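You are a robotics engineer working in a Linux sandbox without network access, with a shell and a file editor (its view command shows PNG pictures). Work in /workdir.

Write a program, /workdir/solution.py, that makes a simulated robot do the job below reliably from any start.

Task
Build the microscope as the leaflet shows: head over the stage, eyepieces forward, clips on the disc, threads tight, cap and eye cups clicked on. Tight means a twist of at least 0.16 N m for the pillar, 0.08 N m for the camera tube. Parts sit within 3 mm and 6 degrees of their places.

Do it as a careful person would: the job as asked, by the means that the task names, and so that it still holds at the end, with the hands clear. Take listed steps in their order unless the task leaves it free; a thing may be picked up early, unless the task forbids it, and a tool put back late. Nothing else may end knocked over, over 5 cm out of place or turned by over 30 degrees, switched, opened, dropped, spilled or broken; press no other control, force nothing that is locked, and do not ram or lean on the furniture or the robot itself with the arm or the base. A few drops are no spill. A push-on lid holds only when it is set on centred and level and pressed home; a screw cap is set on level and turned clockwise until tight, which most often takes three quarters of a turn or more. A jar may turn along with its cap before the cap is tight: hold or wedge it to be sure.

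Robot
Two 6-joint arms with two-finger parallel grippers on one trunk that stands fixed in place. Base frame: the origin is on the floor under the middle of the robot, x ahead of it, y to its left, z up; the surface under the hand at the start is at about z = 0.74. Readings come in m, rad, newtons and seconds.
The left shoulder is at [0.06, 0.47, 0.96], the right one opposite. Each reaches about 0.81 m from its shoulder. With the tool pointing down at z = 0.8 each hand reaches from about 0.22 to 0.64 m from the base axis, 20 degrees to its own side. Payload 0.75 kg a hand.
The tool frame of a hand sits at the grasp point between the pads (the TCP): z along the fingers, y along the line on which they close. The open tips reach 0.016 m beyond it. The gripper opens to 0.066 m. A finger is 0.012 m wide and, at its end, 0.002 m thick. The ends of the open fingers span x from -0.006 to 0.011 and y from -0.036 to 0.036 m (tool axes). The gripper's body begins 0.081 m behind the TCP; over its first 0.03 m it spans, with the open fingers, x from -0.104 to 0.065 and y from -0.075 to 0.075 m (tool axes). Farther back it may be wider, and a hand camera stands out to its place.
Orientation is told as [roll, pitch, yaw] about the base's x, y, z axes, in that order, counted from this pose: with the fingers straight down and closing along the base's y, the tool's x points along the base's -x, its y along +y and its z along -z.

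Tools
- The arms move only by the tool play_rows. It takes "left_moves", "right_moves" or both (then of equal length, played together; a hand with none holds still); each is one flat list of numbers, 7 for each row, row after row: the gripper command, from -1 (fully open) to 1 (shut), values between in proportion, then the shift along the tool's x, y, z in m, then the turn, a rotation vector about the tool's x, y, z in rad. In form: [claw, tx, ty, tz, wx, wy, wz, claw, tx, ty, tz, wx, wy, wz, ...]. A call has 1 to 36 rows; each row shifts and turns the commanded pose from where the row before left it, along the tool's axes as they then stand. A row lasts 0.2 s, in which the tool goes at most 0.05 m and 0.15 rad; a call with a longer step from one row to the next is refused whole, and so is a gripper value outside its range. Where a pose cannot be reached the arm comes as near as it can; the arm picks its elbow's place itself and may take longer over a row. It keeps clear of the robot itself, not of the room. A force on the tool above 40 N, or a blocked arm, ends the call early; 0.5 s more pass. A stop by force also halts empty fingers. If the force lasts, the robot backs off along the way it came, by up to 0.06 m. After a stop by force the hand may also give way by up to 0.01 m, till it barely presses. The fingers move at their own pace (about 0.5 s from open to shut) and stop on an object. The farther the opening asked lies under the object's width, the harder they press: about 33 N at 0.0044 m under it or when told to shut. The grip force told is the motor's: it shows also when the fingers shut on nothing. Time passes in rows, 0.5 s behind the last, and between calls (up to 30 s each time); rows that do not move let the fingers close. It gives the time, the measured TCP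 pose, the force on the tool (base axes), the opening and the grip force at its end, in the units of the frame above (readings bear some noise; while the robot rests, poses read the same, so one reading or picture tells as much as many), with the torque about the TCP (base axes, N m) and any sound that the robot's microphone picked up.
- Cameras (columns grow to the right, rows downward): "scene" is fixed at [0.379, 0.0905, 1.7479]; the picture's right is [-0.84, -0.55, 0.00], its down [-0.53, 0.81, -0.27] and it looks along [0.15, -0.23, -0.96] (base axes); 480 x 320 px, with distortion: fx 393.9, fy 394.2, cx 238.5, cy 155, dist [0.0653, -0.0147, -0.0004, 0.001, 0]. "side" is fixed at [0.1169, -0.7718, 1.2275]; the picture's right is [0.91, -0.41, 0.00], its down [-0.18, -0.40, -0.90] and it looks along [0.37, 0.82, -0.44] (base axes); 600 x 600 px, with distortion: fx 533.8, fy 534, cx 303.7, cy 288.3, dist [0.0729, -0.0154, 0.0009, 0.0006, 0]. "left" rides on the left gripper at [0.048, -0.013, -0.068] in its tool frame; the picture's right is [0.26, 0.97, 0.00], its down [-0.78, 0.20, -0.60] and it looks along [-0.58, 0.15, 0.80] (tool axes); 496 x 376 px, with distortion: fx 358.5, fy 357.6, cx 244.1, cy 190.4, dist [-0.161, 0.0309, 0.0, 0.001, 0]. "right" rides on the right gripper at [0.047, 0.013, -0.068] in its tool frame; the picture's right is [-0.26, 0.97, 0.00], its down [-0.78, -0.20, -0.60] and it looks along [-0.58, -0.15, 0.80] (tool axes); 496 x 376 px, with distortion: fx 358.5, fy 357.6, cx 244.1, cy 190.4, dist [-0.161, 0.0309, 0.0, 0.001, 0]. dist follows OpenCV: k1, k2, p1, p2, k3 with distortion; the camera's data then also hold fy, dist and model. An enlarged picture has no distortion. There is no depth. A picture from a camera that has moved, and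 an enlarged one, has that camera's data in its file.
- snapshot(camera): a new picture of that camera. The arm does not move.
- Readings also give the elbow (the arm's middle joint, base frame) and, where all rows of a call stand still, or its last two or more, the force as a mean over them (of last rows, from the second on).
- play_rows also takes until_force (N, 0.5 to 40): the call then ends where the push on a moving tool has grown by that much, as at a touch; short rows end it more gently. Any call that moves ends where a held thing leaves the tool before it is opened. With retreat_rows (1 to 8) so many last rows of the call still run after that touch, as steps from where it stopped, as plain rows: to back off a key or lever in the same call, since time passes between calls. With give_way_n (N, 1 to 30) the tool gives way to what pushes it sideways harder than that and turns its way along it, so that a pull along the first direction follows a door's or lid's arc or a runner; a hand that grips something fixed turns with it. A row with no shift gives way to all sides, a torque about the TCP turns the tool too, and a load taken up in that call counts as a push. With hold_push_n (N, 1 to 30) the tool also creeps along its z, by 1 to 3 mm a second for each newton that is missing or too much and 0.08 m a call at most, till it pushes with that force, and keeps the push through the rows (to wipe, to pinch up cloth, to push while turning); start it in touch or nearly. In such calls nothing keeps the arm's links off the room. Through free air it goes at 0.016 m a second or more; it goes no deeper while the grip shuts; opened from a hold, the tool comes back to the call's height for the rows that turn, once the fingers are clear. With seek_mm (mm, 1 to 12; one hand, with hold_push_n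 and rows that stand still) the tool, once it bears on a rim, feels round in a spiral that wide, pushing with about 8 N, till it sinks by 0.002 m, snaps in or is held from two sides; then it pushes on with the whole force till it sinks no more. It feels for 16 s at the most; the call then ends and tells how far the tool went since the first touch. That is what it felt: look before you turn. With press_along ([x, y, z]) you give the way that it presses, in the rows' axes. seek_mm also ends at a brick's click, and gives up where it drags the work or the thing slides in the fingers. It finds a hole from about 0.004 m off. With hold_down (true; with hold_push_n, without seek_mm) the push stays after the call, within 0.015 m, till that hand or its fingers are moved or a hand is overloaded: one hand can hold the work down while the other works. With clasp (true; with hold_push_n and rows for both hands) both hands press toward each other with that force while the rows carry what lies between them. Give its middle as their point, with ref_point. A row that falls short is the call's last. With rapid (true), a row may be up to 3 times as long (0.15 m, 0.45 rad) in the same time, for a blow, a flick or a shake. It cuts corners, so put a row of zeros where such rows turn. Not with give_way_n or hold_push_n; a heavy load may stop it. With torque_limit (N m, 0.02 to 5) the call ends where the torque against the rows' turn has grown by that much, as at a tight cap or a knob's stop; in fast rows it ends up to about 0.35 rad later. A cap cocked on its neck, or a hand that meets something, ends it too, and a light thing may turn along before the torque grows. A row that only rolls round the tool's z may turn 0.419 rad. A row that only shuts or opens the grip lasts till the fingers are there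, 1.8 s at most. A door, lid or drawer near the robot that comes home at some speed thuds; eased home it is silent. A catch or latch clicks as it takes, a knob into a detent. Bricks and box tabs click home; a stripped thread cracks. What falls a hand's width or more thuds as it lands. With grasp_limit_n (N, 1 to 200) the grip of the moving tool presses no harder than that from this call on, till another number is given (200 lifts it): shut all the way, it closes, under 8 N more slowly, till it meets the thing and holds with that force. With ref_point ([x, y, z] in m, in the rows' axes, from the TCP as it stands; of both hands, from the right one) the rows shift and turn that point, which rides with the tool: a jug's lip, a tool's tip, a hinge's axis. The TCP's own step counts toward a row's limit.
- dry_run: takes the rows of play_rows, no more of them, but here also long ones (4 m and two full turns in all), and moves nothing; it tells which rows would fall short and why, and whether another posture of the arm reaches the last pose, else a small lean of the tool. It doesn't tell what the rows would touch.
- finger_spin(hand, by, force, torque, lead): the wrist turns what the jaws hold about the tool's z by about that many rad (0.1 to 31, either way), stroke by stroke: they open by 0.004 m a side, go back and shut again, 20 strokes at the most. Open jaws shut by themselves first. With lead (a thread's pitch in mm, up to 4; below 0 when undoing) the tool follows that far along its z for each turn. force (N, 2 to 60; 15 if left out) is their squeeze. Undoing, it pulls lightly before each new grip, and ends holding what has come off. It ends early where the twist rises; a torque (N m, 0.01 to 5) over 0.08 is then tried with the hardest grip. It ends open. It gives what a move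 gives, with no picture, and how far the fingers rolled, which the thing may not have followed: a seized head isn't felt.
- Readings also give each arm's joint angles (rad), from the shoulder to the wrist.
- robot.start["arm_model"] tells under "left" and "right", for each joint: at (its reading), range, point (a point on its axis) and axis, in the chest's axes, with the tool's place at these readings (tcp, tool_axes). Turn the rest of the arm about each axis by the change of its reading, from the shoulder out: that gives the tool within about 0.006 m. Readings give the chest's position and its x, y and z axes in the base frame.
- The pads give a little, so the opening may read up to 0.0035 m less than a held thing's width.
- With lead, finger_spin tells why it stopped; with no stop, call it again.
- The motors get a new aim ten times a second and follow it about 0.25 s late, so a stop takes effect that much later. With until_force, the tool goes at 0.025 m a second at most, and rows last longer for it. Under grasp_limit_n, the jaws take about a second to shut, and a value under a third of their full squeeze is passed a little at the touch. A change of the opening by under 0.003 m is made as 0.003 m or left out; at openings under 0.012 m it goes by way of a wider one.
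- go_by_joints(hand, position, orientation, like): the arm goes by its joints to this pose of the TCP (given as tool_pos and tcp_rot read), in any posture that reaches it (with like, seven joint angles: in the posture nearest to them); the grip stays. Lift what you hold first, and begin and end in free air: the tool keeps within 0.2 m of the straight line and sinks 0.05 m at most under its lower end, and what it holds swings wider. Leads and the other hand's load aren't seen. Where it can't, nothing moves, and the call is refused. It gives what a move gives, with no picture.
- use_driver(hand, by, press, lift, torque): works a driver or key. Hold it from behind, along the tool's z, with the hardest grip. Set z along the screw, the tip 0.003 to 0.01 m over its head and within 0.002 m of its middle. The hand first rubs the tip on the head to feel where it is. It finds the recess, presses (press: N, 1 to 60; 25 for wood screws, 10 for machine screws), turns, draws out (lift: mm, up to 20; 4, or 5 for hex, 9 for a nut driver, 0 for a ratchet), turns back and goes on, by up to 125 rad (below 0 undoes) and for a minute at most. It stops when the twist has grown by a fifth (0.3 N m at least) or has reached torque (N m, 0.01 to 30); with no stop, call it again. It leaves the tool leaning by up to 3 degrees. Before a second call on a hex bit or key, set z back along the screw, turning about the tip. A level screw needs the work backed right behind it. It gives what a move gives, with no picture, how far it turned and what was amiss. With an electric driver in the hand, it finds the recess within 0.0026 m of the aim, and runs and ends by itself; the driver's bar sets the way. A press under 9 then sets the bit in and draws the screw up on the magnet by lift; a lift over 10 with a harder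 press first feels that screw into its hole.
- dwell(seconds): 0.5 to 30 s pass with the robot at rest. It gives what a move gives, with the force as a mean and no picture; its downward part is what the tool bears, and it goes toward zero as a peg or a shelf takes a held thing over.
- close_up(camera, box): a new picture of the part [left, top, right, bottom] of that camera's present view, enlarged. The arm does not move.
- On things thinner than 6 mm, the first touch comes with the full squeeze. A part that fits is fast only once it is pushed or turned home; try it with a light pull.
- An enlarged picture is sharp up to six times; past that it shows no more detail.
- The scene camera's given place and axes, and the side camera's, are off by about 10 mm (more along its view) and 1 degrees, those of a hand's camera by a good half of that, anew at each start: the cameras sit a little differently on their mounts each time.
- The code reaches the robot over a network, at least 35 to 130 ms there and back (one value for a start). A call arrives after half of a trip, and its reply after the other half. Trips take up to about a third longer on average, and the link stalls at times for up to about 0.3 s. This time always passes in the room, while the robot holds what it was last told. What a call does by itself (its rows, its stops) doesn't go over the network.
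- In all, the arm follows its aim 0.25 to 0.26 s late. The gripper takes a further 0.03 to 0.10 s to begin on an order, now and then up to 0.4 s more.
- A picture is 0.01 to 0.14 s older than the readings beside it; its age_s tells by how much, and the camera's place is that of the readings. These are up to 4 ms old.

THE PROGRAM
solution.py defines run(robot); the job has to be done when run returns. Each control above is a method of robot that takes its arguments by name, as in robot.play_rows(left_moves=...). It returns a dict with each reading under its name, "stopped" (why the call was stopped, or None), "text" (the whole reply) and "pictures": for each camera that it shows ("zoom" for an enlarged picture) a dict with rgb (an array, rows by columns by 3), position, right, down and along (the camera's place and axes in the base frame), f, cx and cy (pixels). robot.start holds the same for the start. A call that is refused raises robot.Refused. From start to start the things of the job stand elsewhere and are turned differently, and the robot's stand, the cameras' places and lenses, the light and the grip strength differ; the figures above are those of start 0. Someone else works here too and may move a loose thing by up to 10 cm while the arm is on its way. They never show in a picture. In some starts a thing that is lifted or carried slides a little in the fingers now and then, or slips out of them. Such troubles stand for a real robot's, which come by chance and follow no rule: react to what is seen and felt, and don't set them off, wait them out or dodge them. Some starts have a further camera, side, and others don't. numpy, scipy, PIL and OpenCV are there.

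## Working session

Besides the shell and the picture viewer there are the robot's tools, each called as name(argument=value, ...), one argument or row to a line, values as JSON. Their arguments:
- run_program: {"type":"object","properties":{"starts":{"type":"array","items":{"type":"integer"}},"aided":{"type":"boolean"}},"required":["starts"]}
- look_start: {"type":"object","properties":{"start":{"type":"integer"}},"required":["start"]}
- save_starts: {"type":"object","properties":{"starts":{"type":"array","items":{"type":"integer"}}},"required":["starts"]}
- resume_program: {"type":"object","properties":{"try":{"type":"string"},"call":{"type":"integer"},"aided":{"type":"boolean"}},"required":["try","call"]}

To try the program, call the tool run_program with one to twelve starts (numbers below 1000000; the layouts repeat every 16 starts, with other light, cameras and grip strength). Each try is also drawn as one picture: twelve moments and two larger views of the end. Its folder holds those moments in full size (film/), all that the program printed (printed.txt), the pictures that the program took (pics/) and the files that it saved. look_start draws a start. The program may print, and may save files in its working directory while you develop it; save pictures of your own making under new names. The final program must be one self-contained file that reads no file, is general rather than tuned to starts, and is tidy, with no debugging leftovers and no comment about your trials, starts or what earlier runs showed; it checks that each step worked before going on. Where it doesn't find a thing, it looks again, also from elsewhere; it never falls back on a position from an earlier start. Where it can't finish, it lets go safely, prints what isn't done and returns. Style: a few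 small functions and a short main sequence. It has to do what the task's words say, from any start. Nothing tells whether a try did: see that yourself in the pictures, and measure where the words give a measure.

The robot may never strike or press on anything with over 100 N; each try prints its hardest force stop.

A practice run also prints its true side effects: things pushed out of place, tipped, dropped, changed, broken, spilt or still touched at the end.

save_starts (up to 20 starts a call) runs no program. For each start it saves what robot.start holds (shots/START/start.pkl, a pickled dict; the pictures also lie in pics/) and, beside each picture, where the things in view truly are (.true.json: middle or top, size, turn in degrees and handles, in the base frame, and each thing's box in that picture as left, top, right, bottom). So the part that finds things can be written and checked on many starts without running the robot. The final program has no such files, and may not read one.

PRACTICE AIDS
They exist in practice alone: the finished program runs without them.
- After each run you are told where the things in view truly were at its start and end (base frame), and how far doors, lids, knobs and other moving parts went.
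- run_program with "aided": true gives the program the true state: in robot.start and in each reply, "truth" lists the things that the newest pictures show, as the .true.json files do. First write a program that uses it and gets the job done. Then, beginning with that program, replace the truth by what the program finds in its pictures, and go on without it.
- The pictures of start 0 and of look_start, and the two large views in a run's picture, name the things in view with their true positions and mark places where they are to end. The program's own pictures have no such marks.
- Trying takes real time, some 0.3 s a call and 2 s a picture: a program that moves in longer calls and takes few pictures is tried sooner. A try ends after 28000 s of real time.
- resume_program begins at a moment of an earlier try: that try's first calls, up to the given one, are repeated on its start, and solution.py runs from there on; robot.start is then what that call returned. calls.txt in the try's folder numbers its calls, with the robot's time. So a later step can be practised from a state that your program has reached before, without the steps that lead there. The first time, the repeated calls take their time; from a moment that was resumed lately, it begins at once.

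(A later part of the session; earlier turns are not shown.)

```bash
cd /workdir; cat src/c_vision.py src/f_calib.py src/g_survey.py
```

```text
# ---------------------------------------------------------------- fitting shapes to pictures

class View:
    """An undistorted picture and the pose of its camera."""

    def __init__(self, picture):
        axes = np.array([picture["right"], picture["down"], picture["along"]]).T
        self.T = frame(picture["position"], Rotation.from_matrix(axes).as_matrix())
        self.f, self.centre, self.rgb = picture["f"], np.array([picture["cx"], picture["cy"]]), picture["rgb"]
        self.size = np.array(self.rgb.shape[1::-1])

    @cached_property
    def image(self):
        return cv2.GaussianBlur(np.sqrt(self.rgb.astype(np.float32) + 6) * 16, (0, 0), 0.7)

    @cached_property
    def slopes(self):
        grey = cv2.GaussianBlur(self.image, (0, 0), 1.0).mean(2)
        g = np.stack([cv2.Sobel(grey, -1, 1, 0), cv2.Sobel(grey, -1, 0, 1)], -1) / 8
        return g / (np.linalg.norm(g, axis=2, keepdims=True) + 2)

    def pixels(self, X):
        return self.centre + self.f * X[..., :2] / np.maximum(X[..., 2:], 1e-4)


def first_hit(X, scene):
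    """Depth and tone of the nearest face on the rays through the camera-frame points X."""
    u = X[:, :2] / X[:, 2:]
    depth, tone = np.full(len(X), 9.0), np.full(len(X), -1.0)
    for mesh, T in scene:
        V, n = put(mesh.v, T), mesh.n @ T[:3, :3].T
        d = (n * V[mesh.f[:, 0]]).sum(1)
        facing = (d < 0) & (V[mesh.f, 2].min(1) > 0.004)
        if not facing.any():
            continue
        quad = (V[:, :2] / np.maximum(V[:, 2:], 1e-4))[mesh.f[facing]]
        low, high = quad.min(1), quad.max(1)
        near = np.flatnonzero(((u >= low.min(0)) & (u <= high.max(0))).all(1))
        x, y = u[near, :1], u[near, 1:]
        i, j = np.nonzero((x >= low[:, 0]) & (x <= high[:, 0]) & (y >= low[:, 1]) & (y <= high[:, 1]))
        a = quad[j] - u[near[i], None]
        b = np.roll(a, -1, 1)
        inside = (a[..., 0] * b[..., 1] - a[..., 1] * b[..., 0] <= 1e-14).all(1)
        i, j = near[i[inside]], np.flatnonzero(facing)[j[inside]]
        z = d[j] / ((n[j, :2] * u[i]).sum(1) + n[j, 2])
        np.minimum.at(depth, i, z)
        tone[i[z <= depth[i]]] = mesh.tone[j[z <= depth[i]]]
    return depth, tone


def normals(view, P, D, T):
    uv = view.pixels(put(P, T))
    d = view.pixels(put(P + 1e-4 * D, T)) - uv
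    return uv, d[:, ::-1] * [-1, 1] / (np.linalg.norm(d, axis=1, keepdims=True) + 1e-12)


def outline(view, mesh, T, others, count=400):
    """Visible edge points of a mesh: their places and directions in it, and the sign of the step in brightness."""
    V = put(mesh.v, T)
    a, b = (((mesh.n @ T[:3, :3].T) * V[mesh.f[:, 0]]).sum(1) < 0)[mesh.side].T
    uv = view.pixels(V[mesh.e])
    k = np.flatnonzero(((a != b) | (a & b & mesh.crease)) & (V[mesh.e, 2].min(1) > 0.01)
                       & ((uv.max(1) > 0) & (uv.min(1) < view.size)).all(1))
    if not len(k):
        return np.zeros((0, 3)), np.zeros((0, 3)), np.zeros(0)
    run = np.cumsum(np.linalg.norm(uv[k, 1] - uv[k, 0], axis=1))
    s = np.arange(0.5, run[-1], np.clip(run[-1] / count / 2, 2.5, 8))
    i = np.searchsorted(run, s)
    start, end = mesh.v[mesh.e[k[i]]].transpose(1, 0, 2)
    P = end + (start - end) * ((run[i] - s) / np.diff(np.r_[0, run])[i])[:, None]
    D = (end - start) / np.linalg.norm(end - start, axis=1, keepdims=True)
    uv, n = normals(view, P, D, T)
    seen = ((uv > 3) & (uv < view.size - 4)).all(1)
    P, D, n, crease = P[seen], D[seen], n[seen], mesh.crease[k[i]][seen]
    X = put(P, T)
    step = 0.6 * np.c_[n, np.zeros(len(n))] * X[:, 2:] / view.f
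    z, tone = (a.reshape(2, -1) for a in first_hit(np.r_[X - step, X + step], [(mesh, T), *others]))
    z = z - X[:, 2]
    keep = (z.max(0) > -0.0006) & (z.min(0) > -0.004) & (
        (tone[0] != tone[1]) | (abs(z[0] - z[1]) > 0.002) | crease & (abs(z).max(0) < 0.002))
    tone = np.where(tone < 0, 0.5, tone)
    sign = np.sign(tone[1] - tone[0]) * (abs(tone[1] - tone[0]) > 0.3) * (tone.min(0) < 0.2)
    return P[keep], D[keep], sign[keep]


def nearest_edges(view, uv, n, sign, reach):
    """The offset along each normal to the best picture edge nearby, and that edge's weight."""
    s = np.arange(-np.ceil(reach) - 1, np.ceil(reach) + 1.01, 0.5)
    lines = [uv[:, None] + s[:, None] * n[:, None] + side * n[:, None, ::-1] * [-1, 1] for side in (-1.5, 0, 1.5)]
    values = sum(cv2.remap(view.image, m.astype(np.float32), None, cv2.INTER_LINEAR, borderMode=cv2.BORDER_REPLICATE) for m in lines) / 3
    s, g = s[1:-1], values[:, 2:] - values[:, :-2]
    e = np.linalg.norm(g, axis=2) / 1.73 * (g.sum(2) * sign[:, None] >= 0)
    mid = e[:, 1:-1]
    score = ((mid >= e[:, :-2]) & (mid > e[:, 2:])) * np.sqrt(mid) * np.exp(-0.5 * (s[1:-1] / (0.6 * reach)) ** 2)
    i, j = np.arange(len(e)), score.argmax(1) + 1
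    a, b, c = e[i, j - 1], e[i, j], e[i, j + 1]
    offset = np.clip(s[j] + 0.25 * (a - c) / np.minimum(a - 2 * b + c, -1e-6), -reach - 1, reach + 1)
    return offset, (score.max(1) > 0) * b * b / (b * b + 16)


def fit(view, mesh, T, prior, spread, others=(), reaches=(8, 6, 4, 3, 2, 2, 1.5, 1.5)):
    """Refines a camera-frame pose on the picture's edges; also gives the share of the outline that is found."""
    stiffness = 1 / np.array(spread) ** 2
    for count, reach in enumerate(reaches):
        if count % 2 == 0:
            P, D, sign = outline(view, mesh, T, others)
        if len(P) < 12:
            return T, 0.0
        uv, n = normals(view, P, D, T)
        offset, strength = nearest_edges(view, uv, n, sign, reach)
        X = put(P, T)
        g = (np.c_[n, -(n * X[:, :2]).sum(1) / X[:, 2]] * view.f / X[:, 2:]) @ T[:3, :3]
        A, d = np.c_[g, np.cross(P, g)], np.zeros(6)
        pull = stiffness * twist(np.eye(4), inv(T) @ prior)
        for _ in range(5):
            w = 0.3 * strength / (1 + ((offset - A @ d) / (0.3 * reach)) ** 2) ** 2
            d = np.linalg.solve(A.T @ (A * w[:, None]) + np.diag(stiffness), A.T @ (w * offset) + pull)
        T = moved(T, d)
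    return T, float(np.mean(strength * np.exp(-(offset - A @ d) ** 2 / 2)))


def slide(view, mesh, T, span, others=(), give=None):
    """Slides the outline over the picture by up to span pixels; gives the best overlay's pose and score.

    The camera is taken to have turned; with give, the thing to have shifted, by so much more easily along each of its axes."""
    P, D, sign = outline(view, mesh, T, others, 150)
    if len(P) < 12:
        return T, 0.0
    uv, n = normals(view, P, D, T)
    slopes, total = np.pad(view.slopes, ((span, span), (span, span), (0, 0))), 0
    for (u, v), normal, s in zip(np.rint(uv).astype(int), n.astype(np.float32), sign):
        c = slopes[v:v + 2 * span + 1, u:u + 2 * span + 1] @ normal
        c = np.maximum(c * float(s), 0) * 1.26 if s else abs(c)
        total = total + c * c * c
    step = np.array(np.unravel_index(total.argmax(), total.shape))[::-1] - span
    a = put(P, T).mean(0)
    b = np.r_[a[:2] / a[2] + step / view.f, 1]
    if give is None:
        return frame(R=rot(np.cross(a, b) / np.linalg.norm(a) / np.linalg.norm(b))) @ T, total.max() / len(uv)
    across = np.c_[np.eye(2), -b[:2]]
    return T @ frame(np.linalg.pinv(across @ (T[:3, :3] * give)) @ across @ -a * give), total.max() / len(uv)


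def search(view, mesh, starts, spread, others, span):
    """The best of the fits that begin at these poses or up to span (m) beside them; the first pose is the likeliest."""
    found, give = [], np.array(spread[:3]) + 0.15 * max(spread[:3])
    for start in starts:
        pixels = int(np.clip(view.f * span / np.linalg.norm(put(mesh.middle, start)), 4, 60))
        for T in (start, slide(view, mesh, start, pixels, others, give)[0]):
            T, quality = fit(view, mesh, T, start, spread, others, (6, 5, 4, 3, 2, 2, 1.5, 1.5))
            found.append((quality - 0.04 * (start is not starts[0]) - 2 * np.linalg.norm((T - start)[:3, 3]), T, quality))
    return max(found, key=lambda option: option[0])[1:]


# ---------------------------------------------------------------- calibration of an arm on the microscope's base

ERROR_SPREAD = np.r_[[0.05] * 6, 0.003, 0.003, 0.008, [0.02] * 3, [0.005] * 3, [0.015] * 3]
FINGERTIPS = (0.0039, 0.0, 0.0)
BASE_MARKS = np.array([(x, y, 0.02) for x in (-0.1, 0, 0.1) for y in (-0.07, 0.07)])


def viewpoints(room, arm, count):
    """Postures, as unlike as can be, from which the hand's camera sees the base."""
    found = list(itertools.islice(sights(room, arm, put(0.02 * UP, room.one("base").T), 0.2, 0.34, 0.055), 120))
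    chosen = [min(found, key=strain)]
    while len(chosen) < count:
        chosen.append(max(found, key=lambda q: min(np.linalg.norm((q - c) * [2, 2, 1.5, 1, 1, 0.7]) for c in chosen)))
    order = chosen[:1]
    while len(order) < count:
        order.append(min((q for q in chosen if not any(q is o for o in order)), key=lambda q: abs(q - order[-1]).sum()))
    return order


def solve_errors(arm, base, sightings):
    """Fits the arm's errors to the base's poses as its camera saw them; gives each sighting's misfit in pixels."""
    def misfits(errors):
        pairs = [(put(BASE_MARKS, inv(arm.pose(q, errors) @ arm.mount) @ base.T), put(BASE_MARKS, T)) for q, T in sightings]
        return np.array([310 * (a[:, :2] / a[:, 2:] - b[:, :2] / b[:, 2:]).ravel() for a, b in pairs])

    def residuals(x):
        errors = x * ERROR_SPREAD
        return np.r_[np.arcsinh(misfits(errors) / 1.5).ravel() * 1.5, x]

    arm.errors = least_squares(residuals, arm.errors / ERROR_SPREAD + 1e-3, max_nfev=25).x * ERROR_SPREAD
    return np.sqrt((misfits(arm.errors) ** 2).mean(1))


def find_fingers(arm, views):
    """The camera's pose on the tool, from the fingers' outline: they alone stay dark in every picture."""
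    view = copy.copy(views[0])
    view.__dict__.pop("slopes", None)
    bright = np.sort([v.image for v in views], axis=0)[-2]
    level = cv2.threshold(bright.mean(2).clip(0, 255).astype(np.uint8), 0, 255, cv2.THRESH_OTSU)[0]
    view.image = bright.clip(level - 12, level + 12)
    mesh, usual, tries = fingers(arm.gap), inv(moved(np.eye(4), arm.errors[12:]) @ arm.mount) @ frame(FINGERTIPS), []
    mesh.crease[:] = False
    for depth in np.arange(-0.006, 0.007, 0.003):
        start = shifted(usual, depth * UP)
        start = shifted(start, put(0.01 * UP, slide(view, mesh, start, 30)[0]) - put(0.01 * UP, start))
        tries.append(fit(view, mesh, start, usual, [0.004] * 3 + [0.005] * 3, reaches=(8, 8, 6, 6, 4, 4, 3, 3, 2, 2)))
    T, quality = max(tries, key=lambda found: found[1])
    if quality < 0.4:
        raise Trouble(f"the {arm.name} fingers were not recognised")
    return inv(T)


def calibrate(room, arm):
    """Finds the errors of the arm's readings and the true place of its camera."""
    base, views, sightings = room.one("base"), [], []
    for q in viewpoints(room, arm, 9):
        room.travel(arm, q, 0.05)
        view = arm.look()
        views.append(view)
        others = room.scene(view, arm, base)
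        T = slide(view, base.mesh, inv(view.T) @ base.T, 70 if len(sightings) < 4 else 30, others)[0]
        for _ in range(2):
            others = [(m, T @ inv(base.T) @ view.T @ U) for m, U in room.scene(view, None, base)] + others[-1:]
            T, quality = fit(view, base.mesh, T, T, [0.02] * 3 + [0.1] * 3, others, (10, 8, 6, 5, 4, 3, 2, 2, 1.5, 1.5))
        if quality > 0.4:
            sightings.append((arm.q, T))
            misfit = solve_errors(arm, base, sightings)
    if len(sightings) < 6 or np.sort(misfit)[5] > 2:
        raise Trouble(f"the {arm.name} camera did not recognise the base")
    mount = find_fingers(arm, views)
    arm.errors[12:] = twist(np.eye(4), moved(np.eye(4), arm.errors[12:]) @ arm.mount @ inv(mount))
    arm.mount = mount


# ---------------------------------------------------------------- finding the things with the scene camera

AREA = np.array([[0.17, -0.38], [0.8, 0.42]])
FLAT = [0.02, 0.02, 1e-4, 1e-4, 1e-4, 0.1]
SHADES = {"disc": 1.45, "tube": 1.0, "collar": 0.45, "cap": 0.43, "cup": 0.24}


def overview(room):
    """A plan view of the work place at 1 mm a pixel, joined from enlarged parts of the scene camera's picture."""
    whole = View(room.robot.start["pictures"]["scene"])
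    x, y, z = whole.T[:3, 3]
    size = np.rint(1000 * (AREA[1] - AREA[0])[::-1]).astype(int)
    plan_view = View({"position": [x, y, z], "right": [0, -1, 0], "down": [-1, 0, 0], "along": -UP, "f": 1000 * (z - TABLE),
                      "cx": 1000 * (AREA[1, 1] - y), "cy": 1000 * (AREA[1, 0] - x), "rgb": np.zeros((*size[::-1], 3), np.uint8)})
    grid = np.array([(a, b, TABLE) for a in np.linspace(*AREA[:, 0], 12) for b in np.linspace(*AREA[:, 1], 12)])
    wanted = np.clip(whole.pixels(put(grid, inv(whole.T))), 0, whole.size)
    tile = whole.size * whole.f / plan_view.f * 1.1
    low, high = np.maximum(wanted.min(0) - 3, 0), np.minimum(wanted.max(0) + 3, whole.size)
    rays = lambda view: view.T[:3, :3] @ [[1, 0, -view.centre[0]], [0, 1, -view.centre[1]], [0, 0, view.f]]
    for corner in itertools.product(*map(np.linspace, low, high - tile, np.ceil((high - low) / (tile - 5)).astype(int))):
        if ((wanted > corner) & (wanted < corner + tile)).all(1).any():
            part = View(room.robot.close_up(camera="scene", box=[int(a) for a in (*corner, *corner + tile)])["pictures"]["zoom"])
            cv2.warpPerspective(part.rgb, np.linalg.solve(rays(plan_view), rays(part)), size, plan_view.rgb, borderMode=cv2.BORDER_TRANSPARENT)
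    plan_view.T[2, 3] += room.scene_error
    return plan_view


def blank(view, thing):
    """Takes a thing that has been found out of the further search."""
    for rings, _ in thing.mesh.placed(inv(view.T) @ thing.T):
        hull = cv2.convexHull(view.pixels(rings.reshape(-1, 3)).astype(np.int32))
        cv2.fillConvexPoly(view.slopes, hull, (0, 0))
        cv2.polylines(view.slopes, [hull], True, (0, 0), 5)


def shade(view, mesh, T):
    """How bright a shape's patch of the picture is beside the table."""
    u, v = np.clip(view.pixels(put(mesh.tree.data, T)).astype(int), 0, view.size - 1).T
    return (np.median(view.rgb[v, u]) + 1) / np.median(view.rgb[200:600, 200:700])


def hunt(view, kind, mesh, headings):
    """The best fit of a shape that stands anywhere on the table, and its quality."""
    tiles = itertools.product(np.arange(0.23, 0.78, 0.08), np.arange(-0.31, 0.3, 0.08), [TABLE])
    peaks = [slide(view, mesh, inv(view.T) @ yawed(p, np.radians(a)), 42, give=np.array([1, 1, 0])) for p in tiles for a in headings]
    fits = [search(view, mesh, [T], unspun(kind, FLAT), [], 0.006) for T, _ in sorted(peaks, key=lambda peak: -peak[1])[:12]]
    T, quality = max(fits, key=lambda found: found[1] - 0.4 * (kind in SHADES and abs(np.log(shade(view, mesh, found[0]) / SHADES[kind]))))
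    return view.T @ T, quality


def find(view, thing):
    """Searches the table for a thing with what it holds; tells whether it was found."""
    mesh = Mesh(*thing.mesh.solids, *(solid for rider in thing.riders if not rider.fitted for solid in rider.mesh.placed(inv(thing.T) @ rider.T)))
    for headings in [[0]] if thing.kind in ROUND else [range(-30, 31, 5), range(0, 360, 5)]:
        T, quality = hunt(view, thing.kind, mesh, headings)
        if quality > 0.42:
            thing.move_to(T)
            return True
    return False


def review(room):
    """Looks over the table, and searches it for each loose thing that is not seen as it was seen last."""
    view, lost = overview(room), []
    for thing in room.things:
        if thing.parent is None and (thing.match == np.inf or locate(room, None, thing, view, FLAT) < thing.match - 0.1):
            lost.append(thing)
    for thing in room.things:
        if thing not in lost and thing.parent not in lost:
            blank(view, thing)
    for thing in lost:
        if find(view, thing):
            thing.match = locate(room, None, thing, view, FLAT)
            for part in (thing, *thing.riders):
                blank(view, part)
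    return [thing for thing in room.things if thing.parent is None and thing.match == np.inf]


def survey(room):
    """Lists the things and finds them; the size of the base in the picture tells the scene camera's true height."""
    for kind in ("base", "rest", "head", "arm", "foot", "cradle", "disc", "cap", "cup", "cup", "collar", "tube"):
        holder = Thing(kind, frame((-1, 0, TABLE)))
        room.things.append(holder)
        for part, place, heading in HOLDERS.get(kind, ()):
            room.things.append(Thing(part, holder.T @ yawed(place, heading)))
            room.things[-1].join(holder)
    base, view = room.one("base"), overview(room)
    base.T = hunt(view, "base", base.mesh, range(-45, 46, 5))[0]
    if locate(room, None, base, view, [0.02, 0.02, 0.05, 1e-4, 1e-4, 0.1]) > 0.6:
        room.scene_error = TABLE - base.T[2, 3]
    missing = review(room) and review(room)
    if missing:
        raise Trouble("not found: " + ", ".join(thing.kind for thing in missing))
    room.left_edge = max(0.18, room.one("head").T[1, 3] + 0.055)
    room.right_edge = min(thing.T[1, 3] for thing in room.things)
```

```bash
cd /workdir; cat src/h_handle.py
```

```text
# ---------------------------------------------------------------- picking up and setting down

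STANDING = [0.02, 0.02, 0.0015, 0.004, 0.004, 0.2]
ANY_WAY = list(np.radians(np.arange(0, 360, 15)))
PADS = 0.012 * UP


class Grip:
    """How a part is taken: the points between the pads (best first), the width there, the squeeze and the ways the hand may head."""

    def __init__(self, points, width, force, headings=None, tilts=range(0, 70, 10)):
        self.points, self.width, self.force = np.array(points) / 1000, width / 1000, force
        self.headings, self.tilts = headings, np.radians(tilts)
        self.opening = min(OPEN, self.width + 0.018)

    def poses(self):
        """Tool poses in the part's frame, each with a cost for its point, the hand's tilt and its camera's slant."""
        for (rank, point), heading, tilt in itertools.product(enumerate(self.points), self.headings or [0], self.tilts):
            for roll, slant in ((0, tilt + 0.63), (np.pi, abs(tilt - 0.63)))[:1 + (tilt > 0)]:
                yield 0.3 * rank + 0.5 * (1 - np.cos(tilt)) + (slant / 1.2) ** 4, tool(point, heading, tilt, roll) @ frame(-PADS)


class Way:
    """A hand, its grasp (the tool's pose in the part's frame) and the side to which its wrist has to stay wound, if any."""

    def __init__(self, arm, cost, grasp, wound=0):
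        self.arm, self.cost, self.grasp, self.wound = arm, cost, grasp, wound


GRIPS = {
    "disc": Grip([(0, 0, 8.5)], 56, 15),
    "clip": Grip([(0, 0, 17)], 13, 30, ANY_WAY),
    "pillar": Grip([(0, 0, 72), (0, 0, 98), (0, 0, 120), (0, 0, 150)], 25, 35, tilts=range(40, 95, 10)),
    "collar": Grip([(0, 0, 8)], 38, 15, tilts=range(30, 70, 10)),
    "arm": Grip([(-1, 0, 42)], 40, 40, [0], range(20, 70, 5)),
    "cap": Grip([(0, 0, 8)], 26, 25),
    "head": Grip([(12, 0, 70), (16, 0, 72), (19, 0, 75), (19, 0, 80)], 57.8, 40, [0], range(0, 40, 5)),
    "tube": Grip([(0, 0, 32)], 30, 20),
    "camera": Grip([(0, 0, 36)], 40, 25),
    "eyepiece": Grip([(0, 0, 28)], 30, 25),
    "cup": Grip([(0, 0, 13)], 33.2, 0),
}


TWISTS = {
    "pillar": Grip([(0, 0, 70)], 28, 200, tilts=range(30, 91, 10)),
    "tube": Grip([(0, 0, 20), (0, 0, 32)], 30, 200, tilts=range(30, 91, 10)),
    "head": Grip([(0, 0, 9), (0, 0, 13)], 49.6, 200, tilts=range(70, 91, 5)),
}


def spins(T, free):
    return [T @ yawed((0, 0, 0), a) for a in ANY_WAY] if free else [T]


class Station:
    """A place where a part is taken or left: its possible poses, how high it rises above them, and a pose it swings on to."""

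    def __init__(self, room, thing, poses, rise, spared, taking=False, swing=None):
        self.room, self.thing, self.poses, self.rise, self.spared = room, thing, poses, rise, spared
        self.taking, self.swing = taking, swing
        self.known = {}

    def rate(self, way):
        """The cost of the easiest pose for this hand and grasp, and that pose."""
        if way not in self.known:
            arm, grip, ranked, best = way.arm, GRIPS[self.thing.kind], [], (np.inf, None)
            for T in self.poses:
                postures = [arm.joints(T @ way.grasp)]
                if strain(postures[0]) < 8 and way.wound * (postures[0][3] + postures[0][5]) > -1.2:
                    near = [shifted(T, self.rise * T[:3, 2]) @ way.grasp] + [T @ way.grasp @ frame(-back * UP) for back in (0.02, 0.04, 0.06)]
                    if self.swing is not None:
                        near += [moved(T, twist(np.eye(4), inv(T) @ self.swing) * share) @ way.grasp for share in (0.33, 0.67, 1)]
                    postures += [arm.joints(U) for U in near]
                    if max(map(strain, postures)) < 8 and max(abs(q - postures[0]).max() for q in postures) < 1.2:
                        toil = max(0, arm.overload(postures[0], self.thing)) * (2 if self.taking else 1)
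                        ranked.append((max(map(strain, postures)) + toil, T, postures))
            gap = grip.opening if self.taking else grip.width + 0.008
            for cost, T, postures in sorted(ranked, key=lambda option: option[0]):
                if cost < best[0]:
                    itself = [Thing(self.thing.kind, T)] * self.taking
                    space = min(self.room.clearance(arm, q, gap, self.room.but(self.thing) + itself, self.spared + itself) for q in postures)
                    if space > 0.003 and cost + 0.006 / space < best[0]:
                        best = cost + 0.006 / space, T
            self.known[way] = best
        return self.known[way]


def stand(room, thing, T, taking):
    """The station for a part that stands at T, on the table or in its holder."""
    return Station(room, thing, spins(T, thing.kind in ROUND), 0.03, [t for t in room.things if t.kind in HOLDERS], taking)


def best_way(ways, start, end, bound=12):
    """The cheapest way from one station to another, with its cost."""
    best = bound, None
    for way in ways:
        if way.cost < best[0] and way.cost + end.rate(way)[0] < best[0]:
            best = min(best, (way.cost + end.rate(way)[0] + 0.4 * start.rate(way)[0], way), key=lambda option: option[0])
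    return best


def spots(room, thing):
    """Free places on the table for a part."""
    rng, others = np.random.default_rng(thing.tries), room.but(thing)
    heading = turn_of(room.one("base").T[:3, :3])[2]
    for _ in range(1500):
        T = yawed((rng.uniform(0.26, 0.68), rng.uniform(room.right_edge, room.left_edge), TABLE), heading + rng.uniform(-1.3, 1.3))
        points = put(thing.mesh.coarse, T)
        if points[:, 1].min() > room.right_edge - 0.02 and room.space(points + 0.02 * UP, np.zeros(len(points)), []) > 0.015 \
                and min(t.mesh.tree.query(put(points, inv(t.T)), distance_upper_bound=0.02)[0].min() for t in others) > 0.02:
            yield T


def plan(room, thing, goal):
    """The way to take a part and the station to bring it to: the goal, or a spot where it can be taken anew."""
    rng = np.random.default_rng(thing.tries)
    ways = sorted((Way(arm, cost + rng.uniform(0, 0.4 * (thing.tries - 1)), grasp, wound) for cost, grasp in GRIPS[thing.kind].poses()
                   for arm in room.arms for wound in ((1, -1) if heavy(thing) else (0,))), key=lambda way: way.cost)
    start = stand(room, thing, thing.T, True)
    cost, way = best_way(ways, start, goal)
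    best = cost, way, goal
    if cost > 4.5:
        first, last = (sorted(ways, key=lambda way: way.cost + station.rate(way)[0])[:30] for station in (start, goal))
        for T in itertools.islice(spots(room, thing), 60):
            onward = best_way(last, stand(room, thing, T, True), goal, best[0] - 1.5)
            if onward[1] is not None:
                spot = stand(room, thing, T, False)
                cost, way = best_way(first, start, spot, 8)
                if way is not None and max(onward[0], cost - 1.5) + 1.5 < best[0]:
                    best = max(onward[0], cost - 1.5) + 1.5, way, spot
    if best[1] is None:
        raise Trouble(f"no hand can bring the {thing.kind} to its place")
    thing.T = start.rate(best[1])[1]
    return best[1:]


def unspun(kind, spread):
    """A round thing's turn about its axis does not show."""
    return [*spread[:5], 1e-4 if kind in ROUND else spread[5]]


def locate(room, arm, thing, view, spread=STANDING, span=0.012, guesses=()):
    """Corrects a thing's pose from a picture; gives the share of its outline that was found."""
    starts = [inv(view.T) @ T for T in (thing.T, *guesses)]
    T, quality = search(view, thing.mesh, starts, unspun(thing.kind, spread), room.scene(view, arm, thing), span)
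    if quality > 0.3:
        thing.move_to(view.T @ T)
    return quality


def check_hold(room, arm, view, spread=(0.001, 0.001, 0.001, 0.01, 0.01, 0.02)):
    """Corrects the held part's pose in the hand from a picture, also where it has slid or swivelled; tells whether it was seen."""
    kind, mesh, camera, down = arm.held.kind, arm.held.mesh, inv(arm.mount), -UP @ arm.pose()[:3, :3] * [1, 0, 1]
    others, prior = [(fingers(arm.gap), camera)], camera @ arm.hold
    T, quality = search(view, mesh, [prior], unspun(kind, spread), others, 0.002)
    if quality < 0.8:
        above = ((PADS - put(mesh.v, arm.hold)) @ down).max()
        starts = [camera @ frame(PADS + sunk * down, rot([0, a, 0])) @ frame(-PADS) @ arm.hold
                  for sunk in np.arange(0, np.clip(above + 0.004, 0.006, 0.045), 0.005) for a in np.radians(range(-42, 43, 6))]
        starts = sorted(starts, key=lambda start: -slide(view, mesh, start, 9, others)[1])[:6]
        slid = search(view, mesh, starts, unspun(kind, [0.003] * 3 + [0.05, 0.05, 0.1]), others, 0.004)
        if slid[1] > max(quality + 0.1, 0.4):
            T, quality = slid
    seen = quality > (0.45 if kind == "cup" else 0.3)
    if seen:
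        arm.hold = arm.mount @ T
    return seen


def haul(room, arm):
    """Slides a part that is too heavy to be raised so far out along the table, toward the shoulder."""
    start, ways = arm.pose(), []
    inward = (arm.shoulder - start[:3, 3]) * [1, 1, 0]
    load = put(arm.held.mesh.coarse, arm.hold)
    load = load[put(load, start)[:, 2] > TABLE + 0.02]
    for a in np.radians(range(-50, 51, 10)):
        space = 0.02
        for length in np.arange(0.01, 0.2, 0.01):
            T = shifted(start, length * rot(a * UP) @ inward / np.linalg.norm(inward) + 0.002 * UP)
            q = arm.joints(T)
            if q is None:
                break
            space = min(space, room.clearance(arm, q, load=load) + 0.1 * length)
            if arm.overload(q, arm.held) < 0:
                ways.append((space - 0.03 * length, T))
                break
    if ways:
        arm.line(max(ways, key=lambda way: way[0])[1], pace=0.005)


def reach_for(room, arm, thing, grasp, grip, marks, spread):
    """Puts the open fingers round a thing, guided by the first of the marks that is seen: the thing itself or what it rides on."""
    back, play = lambda distance: thing.T @ grasp @ frame(-distance * UP), (grip.opening - grip.width) / 2
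    arm.open()
    room.travel(arm, arm.posture(back(0.06)))
    view, ahead, entry = arm.look(), back(0)[:3, 2], 0.024 * (play < 0.0045)
    mark = next((mark for mark in marks if locate(room, arm, mark, view, spread) > 0.35), None)
    if mark is None:
        thing.match = np.inf
        raise Trouble(f"the {thing.kind} is not where it was")
    for _ in range(3):
        arm.run_up(back(entry), ahead, 0.028 - entry / 2, 0.2)
        locate(room, arm, mark, arm.look(), np.minimum(spread, [0.002, 0.002, 0.001, 0.004, 0.004, 0.04]), 0.002)
        arm.open(grip.opening)
        miss = arm.feed(back(entry), pace=0.002)
        if abs(miss @ back(0)[:3, 1]) < play / 2 and np.linalg.norm(miss) < 0.005:
            break
    if entry:
        arm.slant(back(0), ahead, 0)
        miss = arm.feed(back(0), pace=0.002)
    if miss @ ahead > 0.006:
        raise Trouble(f"the fingers did not get round the {thing.kind}")


def close_on(arm, thing, grip):
    if grip.force:
        arm.shut(grip.force)
    else:
        arm.open(grip.width + 0.005)
        arm.open(grip.width)
    if not -0.006 < arm.gap - grip.width < 0.004:
        raise Trouble(f"the fingers did not get hold of the {thing.kind}")


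def take(room, arm, thing, grasp, spread=STANDING):
    """Closes the fingers on a part, which they centre between them."""
    grip = GRIPS[thing.kind]
    reach_for(room, arm, thing, grasp, grip, [thing], spread)
    before = arm.pose()
    close_on(arm, thing, grip)
    arm.held, arm.hold, thing.match = thing, inv(before) @ thing.T, np.inf
    arm.hold[1, 3] -= put(PADS, arm.hold @ grasp)[1]
    thing.join(None)


def pick(room, arm, thing, grasp):
    """Takes a part and lifts it till it is seen to hang clear."""
    take(room, arm, thing, grasp)
    if thing.kind == "head" and arm.overload(arm.q, thing) > 0.15:
        haul(room, arm)
    short = lambda: (thing.T - arm.pose() @ arm.hold)[2, 3] + 0.03
    for _ in range(3):
        arm.lift(max(short(), 0.012))
        seen = check_hold(room, arm, arm.look(), [0.002] * 3 + [0.02, 0.02, 0.05])
        if seen and short() < 0.012:
            return
    raise arm.loss() if thing.kind == "cup" and not seen else Trouble(f"the {thing.kind} does not hang right in the hand")


def in_sight(room, arm, q, thing):
    """The points of a thing's outline that the hand's camera would see at these joint readings."""
    view = copy.copy(arm.last_view)
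    view.T = arm.pose(q) @ arm.mount
    return put(outline(view, thing.mesh, inv(view.T) @ thing.T, room.scene(view, arm, thing), 2000)[0], thing.T)


def go_and_look(room, arm, *things):
    """A picture from where the empty hand sees these things well."""
    points = np.concatenate([put(thing.mesh.v, thing.T) for thing in things])
    middle, distance = (points.min(0) + points.max(0)) / 2, 0.13 + 0.4 * np.linalg.norm(np.ptp(points, axis=0))
    found = list(itertools.islice(sights(room, arm, middle, distance, distance + 0.05, 0.03), 20))
    if not found:
        raise Trouble(f"the {things[0].kind} cannot be looked at")
    room.park(room.other(arm))
    room.travel(arm, max(found, key=lambda q: np.prod([len(in_sight(room, arm, q, thing)) for thing in things]) / (6 + strain(q))))
    return arm.look()


def best_sight(room, arm, pose, target, mouth):
    """A posture near the tool pose from which the hand's load leaves most of the target's mouth in sight."""
    found, load = [], put(arm.held.mesh.coarse, arm.hold)
    for step in itertools.product((0, -0.04, 0.04), (0, -0.045, 0.045), (-0.02, -0.05)):
        q = arm.joints(shifted(pose @ frame(step), max(0, 0.005 - (pose[:3, :3] @ step)[2]) * UP))
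        if strain(q) < 4 and room.clearance(arm, q, load=load) > 0.008:
            seen = in_sight(room, arm, q, target)
            found.append((np.exp(-np.linalg.norm(seen - mouth, axis=1) / 0.04).sum() * (1 - 4 * np.linalg.norm(step)), q))
    if not found:
        raise Trouble(f"the {target.kind} cannot be looked at")
    return max(found, key=lambda sight: sight[0])[1]


def come_down(room, arm, goal, direction, distance):
    """Travels to the upper end of the course to a tool pose and goes down it to this distance."""
    room.travel(arm, arm.posture(shifted(goal, -(distance + 0.01) * arm.slant(goal, direction))), 0.015)
    arm.run_up(goal, direction, distance)


def let_go(arm):
    """Opens the fingers and draws them back as far as they can."""
    if arm.held is not None:
        arm.held.move_to(arm.pose() @ arm.hold)
    arm.held = None
    arm.open(min(OPEN, arm.gap + 0.017))
    for back in (0.055, 0.04, 0.025):
        with contextlib.suppress(Trouble):
            return arm.line(arm.pose() @ frame(-back * UP), pace=0.008)


def set_down(room, arm, T):
    """Leaves the held part standing on the table."""
    thing = arm.held
    come_down(room, arm, T @ inv(arm.hold), -UP, 0.018)
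    check_hold(room, arm, arm.look())
    arm.run_up(T @ inv(arm.hold), -UP, 0.01)
    arm.feed(T @ inv(arm.hold), arm.hold[:3, 3], 0.002, 0.002)
    arm.drive(-UP, 0.008, 2)
    let_go(arm)
    thing.T = frame([*thing.T[:2, 3], T[2, 3]], T[:3, :3])
```

```bash
cd /workdir; cat src/i_build.py src/j_main.py
```

```text
# ---------------------------------------------------------------- the steps of the leaflet

class Step:
    """A part's seat on its target (mm), how deep it goes in, by how much it may seem to stay short, and the push that it may take."""

    def __init__(self, name, kind, target, seat, depth, short, force, swings=False, clicks=False, thread=0):
        self.name, self.kind, self.target, self.seat = name, kind, target, frame(seat[:3, 3] / 1000, seat[:3, :3])
        self.depth, self.short, self.thread = depth / 1000, short / 1000, thread / 1000
        self.force, self.swings, self.clicks = force, swings, clicks
        self.spread = [0.003, 0.003, 0.002] + ([0.004, 0.004, 0.01] if target.kind in ("base", "pillar") else [0.02, 0.02, 0.03])
        self.thing, self.done, self.twists = None, False, []

    def place(self):
        return self.target.T @ self.seat


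def leaflet(room):
    base, pillar, arm, head, tube = map(room.one, ("base", "pillar", "arm", "head", "tube"))
    yield Step("stage disc", "disc", base, at(-28, 0, 22), 3, 4.5, 3)
    for name, side in (("left", 1), ("right", -1)):
        yield Step(name + " stage clip", "clip", base, at(-28, 56 * side, 23, (0, 0, -90 * side)), 8, 3, 5)
    yield Step("pillar", "pillar", base, at(72, 0, 27), 12, 2.5, 5, thread=5)
    yield Step("stop collar", "collar", pillar, at(z=85), 86, 5, 6)
    yield Step("focus arm", "arm", pillar, at(z=99), 72, 4, 11, swings=True)
    yield Step("pillar cap", "cap", pillar, at(z=171), 7, 4.3, 5, clicks=True)
    yield Step("head", "head", arm, at(-100, 0, -28), 46, 4, 10, swings=True)
    yield Step("camera tube", "tube", head, at(15.3, 0, 91.1), 8.5, 1, 4, thread=3)
    yield Step("camera", "camera", tube, at(z=26), 18, 3, 8)
    for name, side in (("left", 1), ("right", -1)):
        yield Step(name + " eyepiece", "eyepiece", head, ocular(side) @ at(z=-19), 19, 3, 8)
    for name, eyepiece in zip(("left", "right"), [thing for thing in head.riders if thing.kind == "eyepiece"]):
        yield Step(name + " eye cup", "cup", eyepiece, at(z=35), 8, 4.3, 5, clicks=True)


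def find_target(room, arm, step, view):
    if locate(room, arm, step.target, view, step.spread, 0.008) < 0.3:
        raise Trouble(f"the {step.target.kind} is not where it was")


def fetch(room, step):
    """Takes a part for this step, by way of a spot on the table where need be; gives the arm and the seat as it is to be entered."""
    thing, seat = step.thing, step.place()
    poses = [seat @ yawed((0, 0, 0), a) for a in np.radians(range(-48, 49, 8))] if step.swings else spins(seat, thing.kind in ROUND)
    goal = Station(room, thing, poses, step.depth + 0.028, [step.target], swing=seat if step.swings else None)
    for _ in range(4):
        way, station = plan(room, thing, goal)
        room.park(room.other(way.arm))
        if station is goal and thing.kind == "head":
            find_target(room, way.arm, step, go_and_look(room, way.arm, step.target))
        pick(room, way.arm, thing, way.grasp)
        if station is goal:
            spin = inv(seat) @ goal.rate(way)[1]
            way.arm.hold = way.arm.hold @ (np.eye(4) if step.swings else inv(spin))
            return way.arm, step.seat @ (spin if step.swings else np.eye(4))
        set_down(room, way.arm, station.rate(way)[1])
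    raise Trouble(f"no hand can bring the {thing.kind} to its place")


def steeper(direction):
    """A slanted push is made more upright, lest it turn the head."""
    return (direction - UP) / np.linalg.norm(direction - UP)


def enter(room, arm, step, seat):
    """Brings the held part in line with its seat, by sight, and lowers it till it is held up."""
    target, top = step.target, step.depth
    goal = lambda rise: target.T @ seat @ frame(rise * UP) @ inv(arm.hold)
    if step.kind != "head":
        room.travel(arm, best_sight(room, arm, goal(top + 0.01), target, put(top * UP, target.T @ seat)), 0.02)
        view = arm.look()
        check_hold(room, arm, view)
        find_target(room, arm, step, view)
    axis = (target.T @ seat)[:3, 2]
    height = lambda: (arm.pose() - goal(0))[:3, 3] @ axis
    come_down(room, arm, goal(top), -axis, 0.015)
    for tries in range(5):
        arm.feed(goal(top), arm.hold[:3, 3], 0.007)
        if step.kind == "cup":
            arm.shut(40)
        view = arm.look()
        if not check_hold(room, arm, view):
            raise arm.loss() if arm.gap < 0.003 else Trouble(f"the {step.kind} does not hang right in the hand")
        locate(room, arm, target, view, np.minimum(step.spread, [0.001] * 3 + [0.003] * 2 + [0.005]), 0.002)
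        miss, heard = arm.feed(goal(top), arm.hold[:3, 3]), arm.sounds
        if np.linalg.norm(np.cross(miss, axis)) < 0.0012 + 0.0002 * tries:
            left = height() - step.thread
            arm.drive(-axis, left + 0.001 - 0.002 * step.clicks, step.force, goal(0), left - step.short)
            if arm.sounds > heard or height() - step.thread < step.short:
                if step.clicks and arm.sounds == heard:
                    arm.drive(steeper(-axis), height() + 0.004, 26)
                step.done = arm.sounds > heard
                return
            arm.line(shifted(arm.pose(), (top - height()) * axis), pace=0.005)
        arm.run_up(goal(top), -axis, 0.015)
    raise Trouble(f"the {step.kind} does not go in")


def swing(arm, final):
    """Turns the held part about its seat."""
    T = arm.pose() @ arm.hold
    turn = twist(np.eye(4), inv(T) @ final) * [1, 1, 0, 1, 1, 1]
    arm.line(*[moved(T, turn * share) @ inv(arm.hold) for share in np.linspace(0, 1, 8)[1:]])


def offset(room, arm, step):
    """Looks at the part on its target, if need be from elsewhere; gives its shift and turn from the seat."""
    thing, left = step.thing, np.clip((inv(step.place()) @ step.thing.T)[2, 3], 0, step.depth)
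    for elsewhere in (False, True):
        view = go_and_look(room, arm, thing) if elsewhere else arm.look()
        locate(room, arm, step.target, view, np.minimum(step.spread, 0.002 + 0.01 * (np.arange(6) > 2)), 0.004)
        thing.T = step.place() @ frame(left * UP)
        guesses = [step.place() @ frame(rise * UP) for rise in np.linspace(0, step.depth, 4)]
        if locate(room, arm, thing, view, [0.0015, 0.0015, 0.003, 0.03, 0.03, 0.1], 0.004, guesses) > 0.35:
            return twist(np.eye(4), inv(step.place()) @ thing.T)
    raise Trouble(f"the {step.kind} is not on its seat")


def press(room, step):
    """Pushes a part home with the shut fingertips."""
    thing, options = step.thing, []
    top, gap = thing.mesh.v[:, 2].max() * UP, 0.026 if thing.kind == "cup" else 0.002
    tilts = np.radians((0, 5) if thing.kind == "cup" else range(0, 60, 10))
    for arm, tilt, heading, roll in itertools.product(room.arms, tilts, ANY_WAY, (0, np.pi)):
        touch = tool(top, heading, tilt, roll) @ frame([-0.005 * np.cos(roll) * (tilt > 0.1), 0, -0.016])
        postures = [arm.joints(thing.T @ frame(rise * UP) @ touch) for rise in (-0.008, 0.03)]
        if max(map(strain, postures)) < 5:
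            options.append((max(map(strain, postures)) + (tilt + 0.63 * np.cos(roll)) ** 2 + tilt ** 2, arm, touch, postures))
    for _, arm, touch, postures in sorted(options, key=lambda option: option[0]):
        if min(room.clearance(arm, q, gap, room.but(thing, step.target)) for q in postures) > 0.006:
            break
    else:
        raise Trouble(f"no hand can press the {thing.kind}")
    room.park(room.other(arm))
    arm.open(gap)
    room.travel(arm, postures[1], 0.02)
    locate(room, arm, thing, arm.look(), [0.003] * 3 + [0.01, 0.01, 1e-4], 0.008)
    axis, heard = thing.T[:3, 2], arm.sounds
    arm.run_up(thing.T @ touch, -axis, 0.012)
    arm.feed(thing.T @ touch, 0.016 * UP, 0.001)
    arm.drive(steeper(-axis), 0.025, 30)
    arm.line(shifted(arm.pose(), 0.03 * axis), pace=0.008)
    arm.open()
    arm.line(arm.pose() @ frame(-0.02 * UP))
    if arm.sounds == heard and offset(room, arm, step)[2] > 0.0015:
        raise Trouble(f"the {thing.kind} does not click")


def stroke(room, thing, arms):
    """The hand, the grasp and the clockwise run of headings with which an upright part is best turned."""
    grip, options = TWISTS[thing.kind], []
    for arm, point, tilt, roll in itertools.product(arms, grip.points, grip.tilts, (0, np.pi)):
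        grasp, run = tool(point, 0, tilt, roll) @ frame(-0.008 * UP), []
        for a in np.arctan2(*(thing.T[:3, 3] - arm.shoulder)[1::-1]) + np.radians(range(120, -121, -8)):
            postures = [arm.joints(yawed(thing.T[:3, 3], a) @ grasp @ frame(-back * UP)) for back in (0, 0.06)]
            if max(map(strain, postures)) > 4 or min(room.clearance(arm, q, grip.opening, spared=[thing, thing.parent], alone=len(arms) > 1)
                                                     for q in postures) < 0.004:
                run = []
                continue
            run = (run[-8:] if run and abs(postures[0] - run[-1][1]).max() < 0.45 else []) + [(a, postures[0])]
            options.append((len(run) + 2 * tilt - max(strain(q) for _, q in run), arm, grasp, [a for a, _ in run]))
    if not options or len(max(options, key=lambda option: option[0])[3]) < 4:
        raise Trouble(f"no hand can turn the {thing.kind}")
    return max(options, key=lambda option: option[0])[1:]


def reach_round(room, arm, thing, grasp, heading):
    """Puts the open fingers round a fitted part; what the part stands on is the better guide where the camera can see it."""
    marks = [thing] if thing.kind == "head" or thing.kind == "pillar" and grasp[2, 0] < 0 else [thing.parent, thing]
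    spread = [0.004, 0.004, 0.002] + ([0.004, 0.004, 0.02] if thing.kind == "pillar" else [0.02, 0.02, 0.06])
    reach_for(room, arm, thing, inv(thing.T) @ yawed(thing.T[:3, 3], heading) @ grasp, TWISTS[thing.kind], marks, spread)


def screw(room, step, arms):
    """Turns a part down its thread, stroke by stroke, till the twist has risen and the fingers slip on it."""
    thing, grip = step.thing, TWISTS[step.kind]
    arm, grasp, run = stroke(room, thing, arms)
    hand, middle = lambda a: yawed(thing.T[:3, 3], a) @ grasp, len(run) // 2
    if len(arms) > 1:
        room.park(room.other(arm))
    reach_round(room, arm, thing, grasp, run[middle])
    twists, tight, strokes = step.twists, 0, 0
    while tight < 2 and strokes * (run[0] - run[-1]) < 10 * np.pi:
        arm.line(*map(hand, run[middle::-1]), pace=0.03)
        close_on(arm, thing, grip)
        arm.line(*map(hand, run[1:]), pace=0.03)
        twists.append((arm.torque + np.cross((arm.pose() - thing.T)[:3, 3], arm.force))[2])
        strokes, tight = strokes + 1, tight + 1 if len(twists) > 4 and twists[-1] > np.median(twists) + 0.09 else 0
        arm.open(grip.opening)
        arm.line(*map(hand, run[:middle - 1:-1]), pace=0.03)
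        locate(room, arm, step.target, arm.look(), np.minimum(step.spread, 0.003) * [1, 1, 0.3, 1, 1, 15], 0.006)
    let_go(arm)
    thing.T = step.place()
    if tight < 2:
        raise Trouble(f"the {step.kind} did not get tight")
    return arm


def screw_on_head(room, step):
    """Screws with the nearer hand while the other one keeps the head from turning along."""
    head = step.target
    turner, holder = sorted(room.arms, key=lambda arm: np.linalg.norm(head.T[:3, 3] - arm.shoulder))
    room.park(turner)
    _, grasp, run = stroke(room, head, [holder])
    reach_round(room, holder, head, grasp, np.median(run))
    close_on(holder, head, TWISTS["head"])
    room.park(screw(room, step, [turner]))
    let_go(holder)
    return holder


def over_stage(room):
    """The head's proper pose."""
    return room.one("base").T @ frame((-0.028, 0, 0.098))


def straighten(room, slack):
    """Turns the head and the focus arm till the head stands over the stage with its eyepieces forward."""
    base, bracket, head = map(room.one, ("base", "arm", "head"))
    arm, grasp, run = stroke(room, head, room.arms)
    for tries in range(6):
        view = go_and_look(room, arm, head, base)
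        for thing, spread in ((base, [0.004, 0.004, 0.002, 0.004, 0.004, 0.02]), (head, [0.003, 0.006, 0.002, 0.02, 0.02, 0.1])):
            if locate(room, arm, thing, view, spread) < 0.4:
                raise Trouble(f"the {thing.kind} is not where it was")
        miss = twist(np.eye(4), inv(over_stage(room)) @ head.T)
        bracket.T = frame(bracket.T[:3, 3], base.T[:3, :3] @ rot(-miss[1] / 0.1 * UP))
        if abs(miss[1]) < slack * (0.0008 + 0.0002 * tries) and abs(miss[5]) < slack * (0.018 + 0.004 * tries):
            return
        turn = np.clip(-miss[5], run[-1] - run[0], run[0] - run[-1])
        reach_round(room, arm, head, grasp, np.median(run) - turn / 2)
        close_on(arm, head, TWISTS["head"])
        hold = inv(arm.pose()) @ shifted(head.T, arm.pose()[:3, 1] * ((arm.pose() - head.T)[:3, 3] @ arm.pose()[:3, 1]))
        goal = frame(head.T[:3, 3] - miss[1] * base.T[:3, 1], rot(turn * UP) @ head.T[:3, :3]) @ inv(hold)
        aim = goal
        for _ in range(6):
            arm.line(aim, pace=0.004)
            lag = (goal - arm.pose())[:3, 3] @ base.T[:3, 1]
            if abs(lag) < 0.0004:
                break
            aim = shifted(aim, 0.8 * lag * base.T[:3, 1])
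        head.move_to(arm.pose() @ hold)
        let_go(arm)
    raise Trouble("the head does not stay over the stage")


# ---------------------------------------------------------------- the whole job

def put_aside(room, arm):
    """Leaves what the hand holds standing on the table."""
    thing, way = arm.held, Way(arm, 0, inv(arm.hold))
    stations = [stand(room, thing, T, False) for T in itertools.islice(spots(room, thing), 40)]
    _, T = min((station.rate(way) for station in stations), key=lambda rated: rated[0], default=(0, None))
    if T is None:
        raise Trouble(f"there is no room to put the {thing.kind} down")
    set_down(room, arm, T)


def hands_clear(room):
    """Empties both hands and takes them out of the way."""
    for arm in sorted(room.arms, key=lambda arm: -arm.reading[2, 3]):
        if arm.held is None and room.clearance(arm, arm.q) < 0.012:
            let_go(arm)
    for arm in sorted(room.arms, key=lambda arm: -arm.reading[2, 3]):
        if arm.held is not None:
            put_aside(room, arm)
        room.park(arm)


def fit_part(room, step):
    """Fetches the part and leaves it on its seat; where it does not sit right, it is taken again."""
    thing, (arm, seat) = step.thing, fetch(room, step)
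    enter(room, arm, step, seat)
    for tries in range(4):
        grasp = inv(arm.hold)
        if step.swings or tries and step.kind == "clip":
            swing(arm, over_stage(room) if step.kind == "head" else step.place())
        let_go(arm)
        miss = offset(room, arm, step)
        seated = np.linalg.norm(miss[:2]) < 0.002 + 0.0003 * tries and miss[2] - step.thread < 0.0025 + 0.002 * step.clicks \
            and np.linalg.norm(miss[3:5]) < 0.07
        if step.done or seated and (step.kind != "clip" or abs(miss[5]) < 0.045 + 0.01 * tries):
            return thing.join(step.target)
        take(room, arm, thing, grasp, [0.002] * 3 + [0.03, 0.03, 0.1])
        if not seated:
            arm.line(shifted(arm.pose(), (step.depth + 0.015 - miss[2]) * step.place()[:3, 2]), pace=0.005)
            enter(room, arm, step, seat)
    raise Trouble(f"the {step.kind} does not sit right")


def carry_out(room, step):
    """Does one step of the leaflet: fits its part, tightens it or presses it till it clicks, and keeps the head over the stage."""
    step.thing = step.thing or next(thing for thing in room.all(step.kind) if not thing.fitted)
    if not step.thing.fitted:
        review(room)
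        step.thing.tries += 1
        fit_part(room, step)
    if step.kind == "pillar" and not step.done:
        screw(room, step, room.arms)
    elif step.kind == "tube" and not step.done:
        screw_on_head(room, step)
    elif step.clicks and not step.done:
        press(room, step)
    step.done = True
    if room.one("head").fitted:
        straighten(room, 1 if step.name == "right eye cup" else 2.5)


def set_up(room, arm):
    """Calibrates an arm, and makes sure that the base has stood still meanwhile."""
    base = room.one("base")
    review(room)
    before, arm.errors, arm.mount = base.T, np.zeros(18), arm.given_mount
    calibrate(room, arm)
    room.park(arm)
    review(room)
    if np.linalg.norm(put(BASE_MARKS, before) - put(BASE_MARKS, base.T), axis=1).max() > 0.004:
        raise Trouble("the base has been moved")


def persist(room, name, action, subject):
    """Begins an action anew, with clear hands, whenever something goes amiss."""
    for _ in range(6):
        try:
            hands_clear(room)
            return action(room, subject)
        except (Trouble, room.robot.Refused) as trouble:
            print(f"{name}: {trouble}")
    raise Trouble(f"gave up at the {name}")


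def wind_up(room):
    """Leaves the hands empty and clear; what cannot be put aside is lowered where it is."""
    for _ in range(3):
        with contextlib.suppress(Trouble, room.robot.Refused):
            return hands_clear(room)
        for arm in room.arms:
            if arm.held is not None:
                with contextlib.suppress(Trouble, room.robot.Refused):
                    arm.drive(-UP, 0.35, 2)
                    let_go(arm)


def run(robot):
    room, done = Room(robot), []
    try:
        for arm in room.arms:
            arm.jump(room.home(arm))
        survey(room)
        for arm in room.arms:
            persist(room, f"calibration of the {arm.name} arm", set_up, arm)
        for step in leaflet(room):
            persist(room, step.name, carry_out, step)
            done.append(step.name)
        print("The microscope is built.")
    except (Trouble, robot.Refused) as trouble:
        print(f"Not finished: {trouble}. Only these steps are done: {', '.join(done) or 'none'}.")
    wind_up(room)
```

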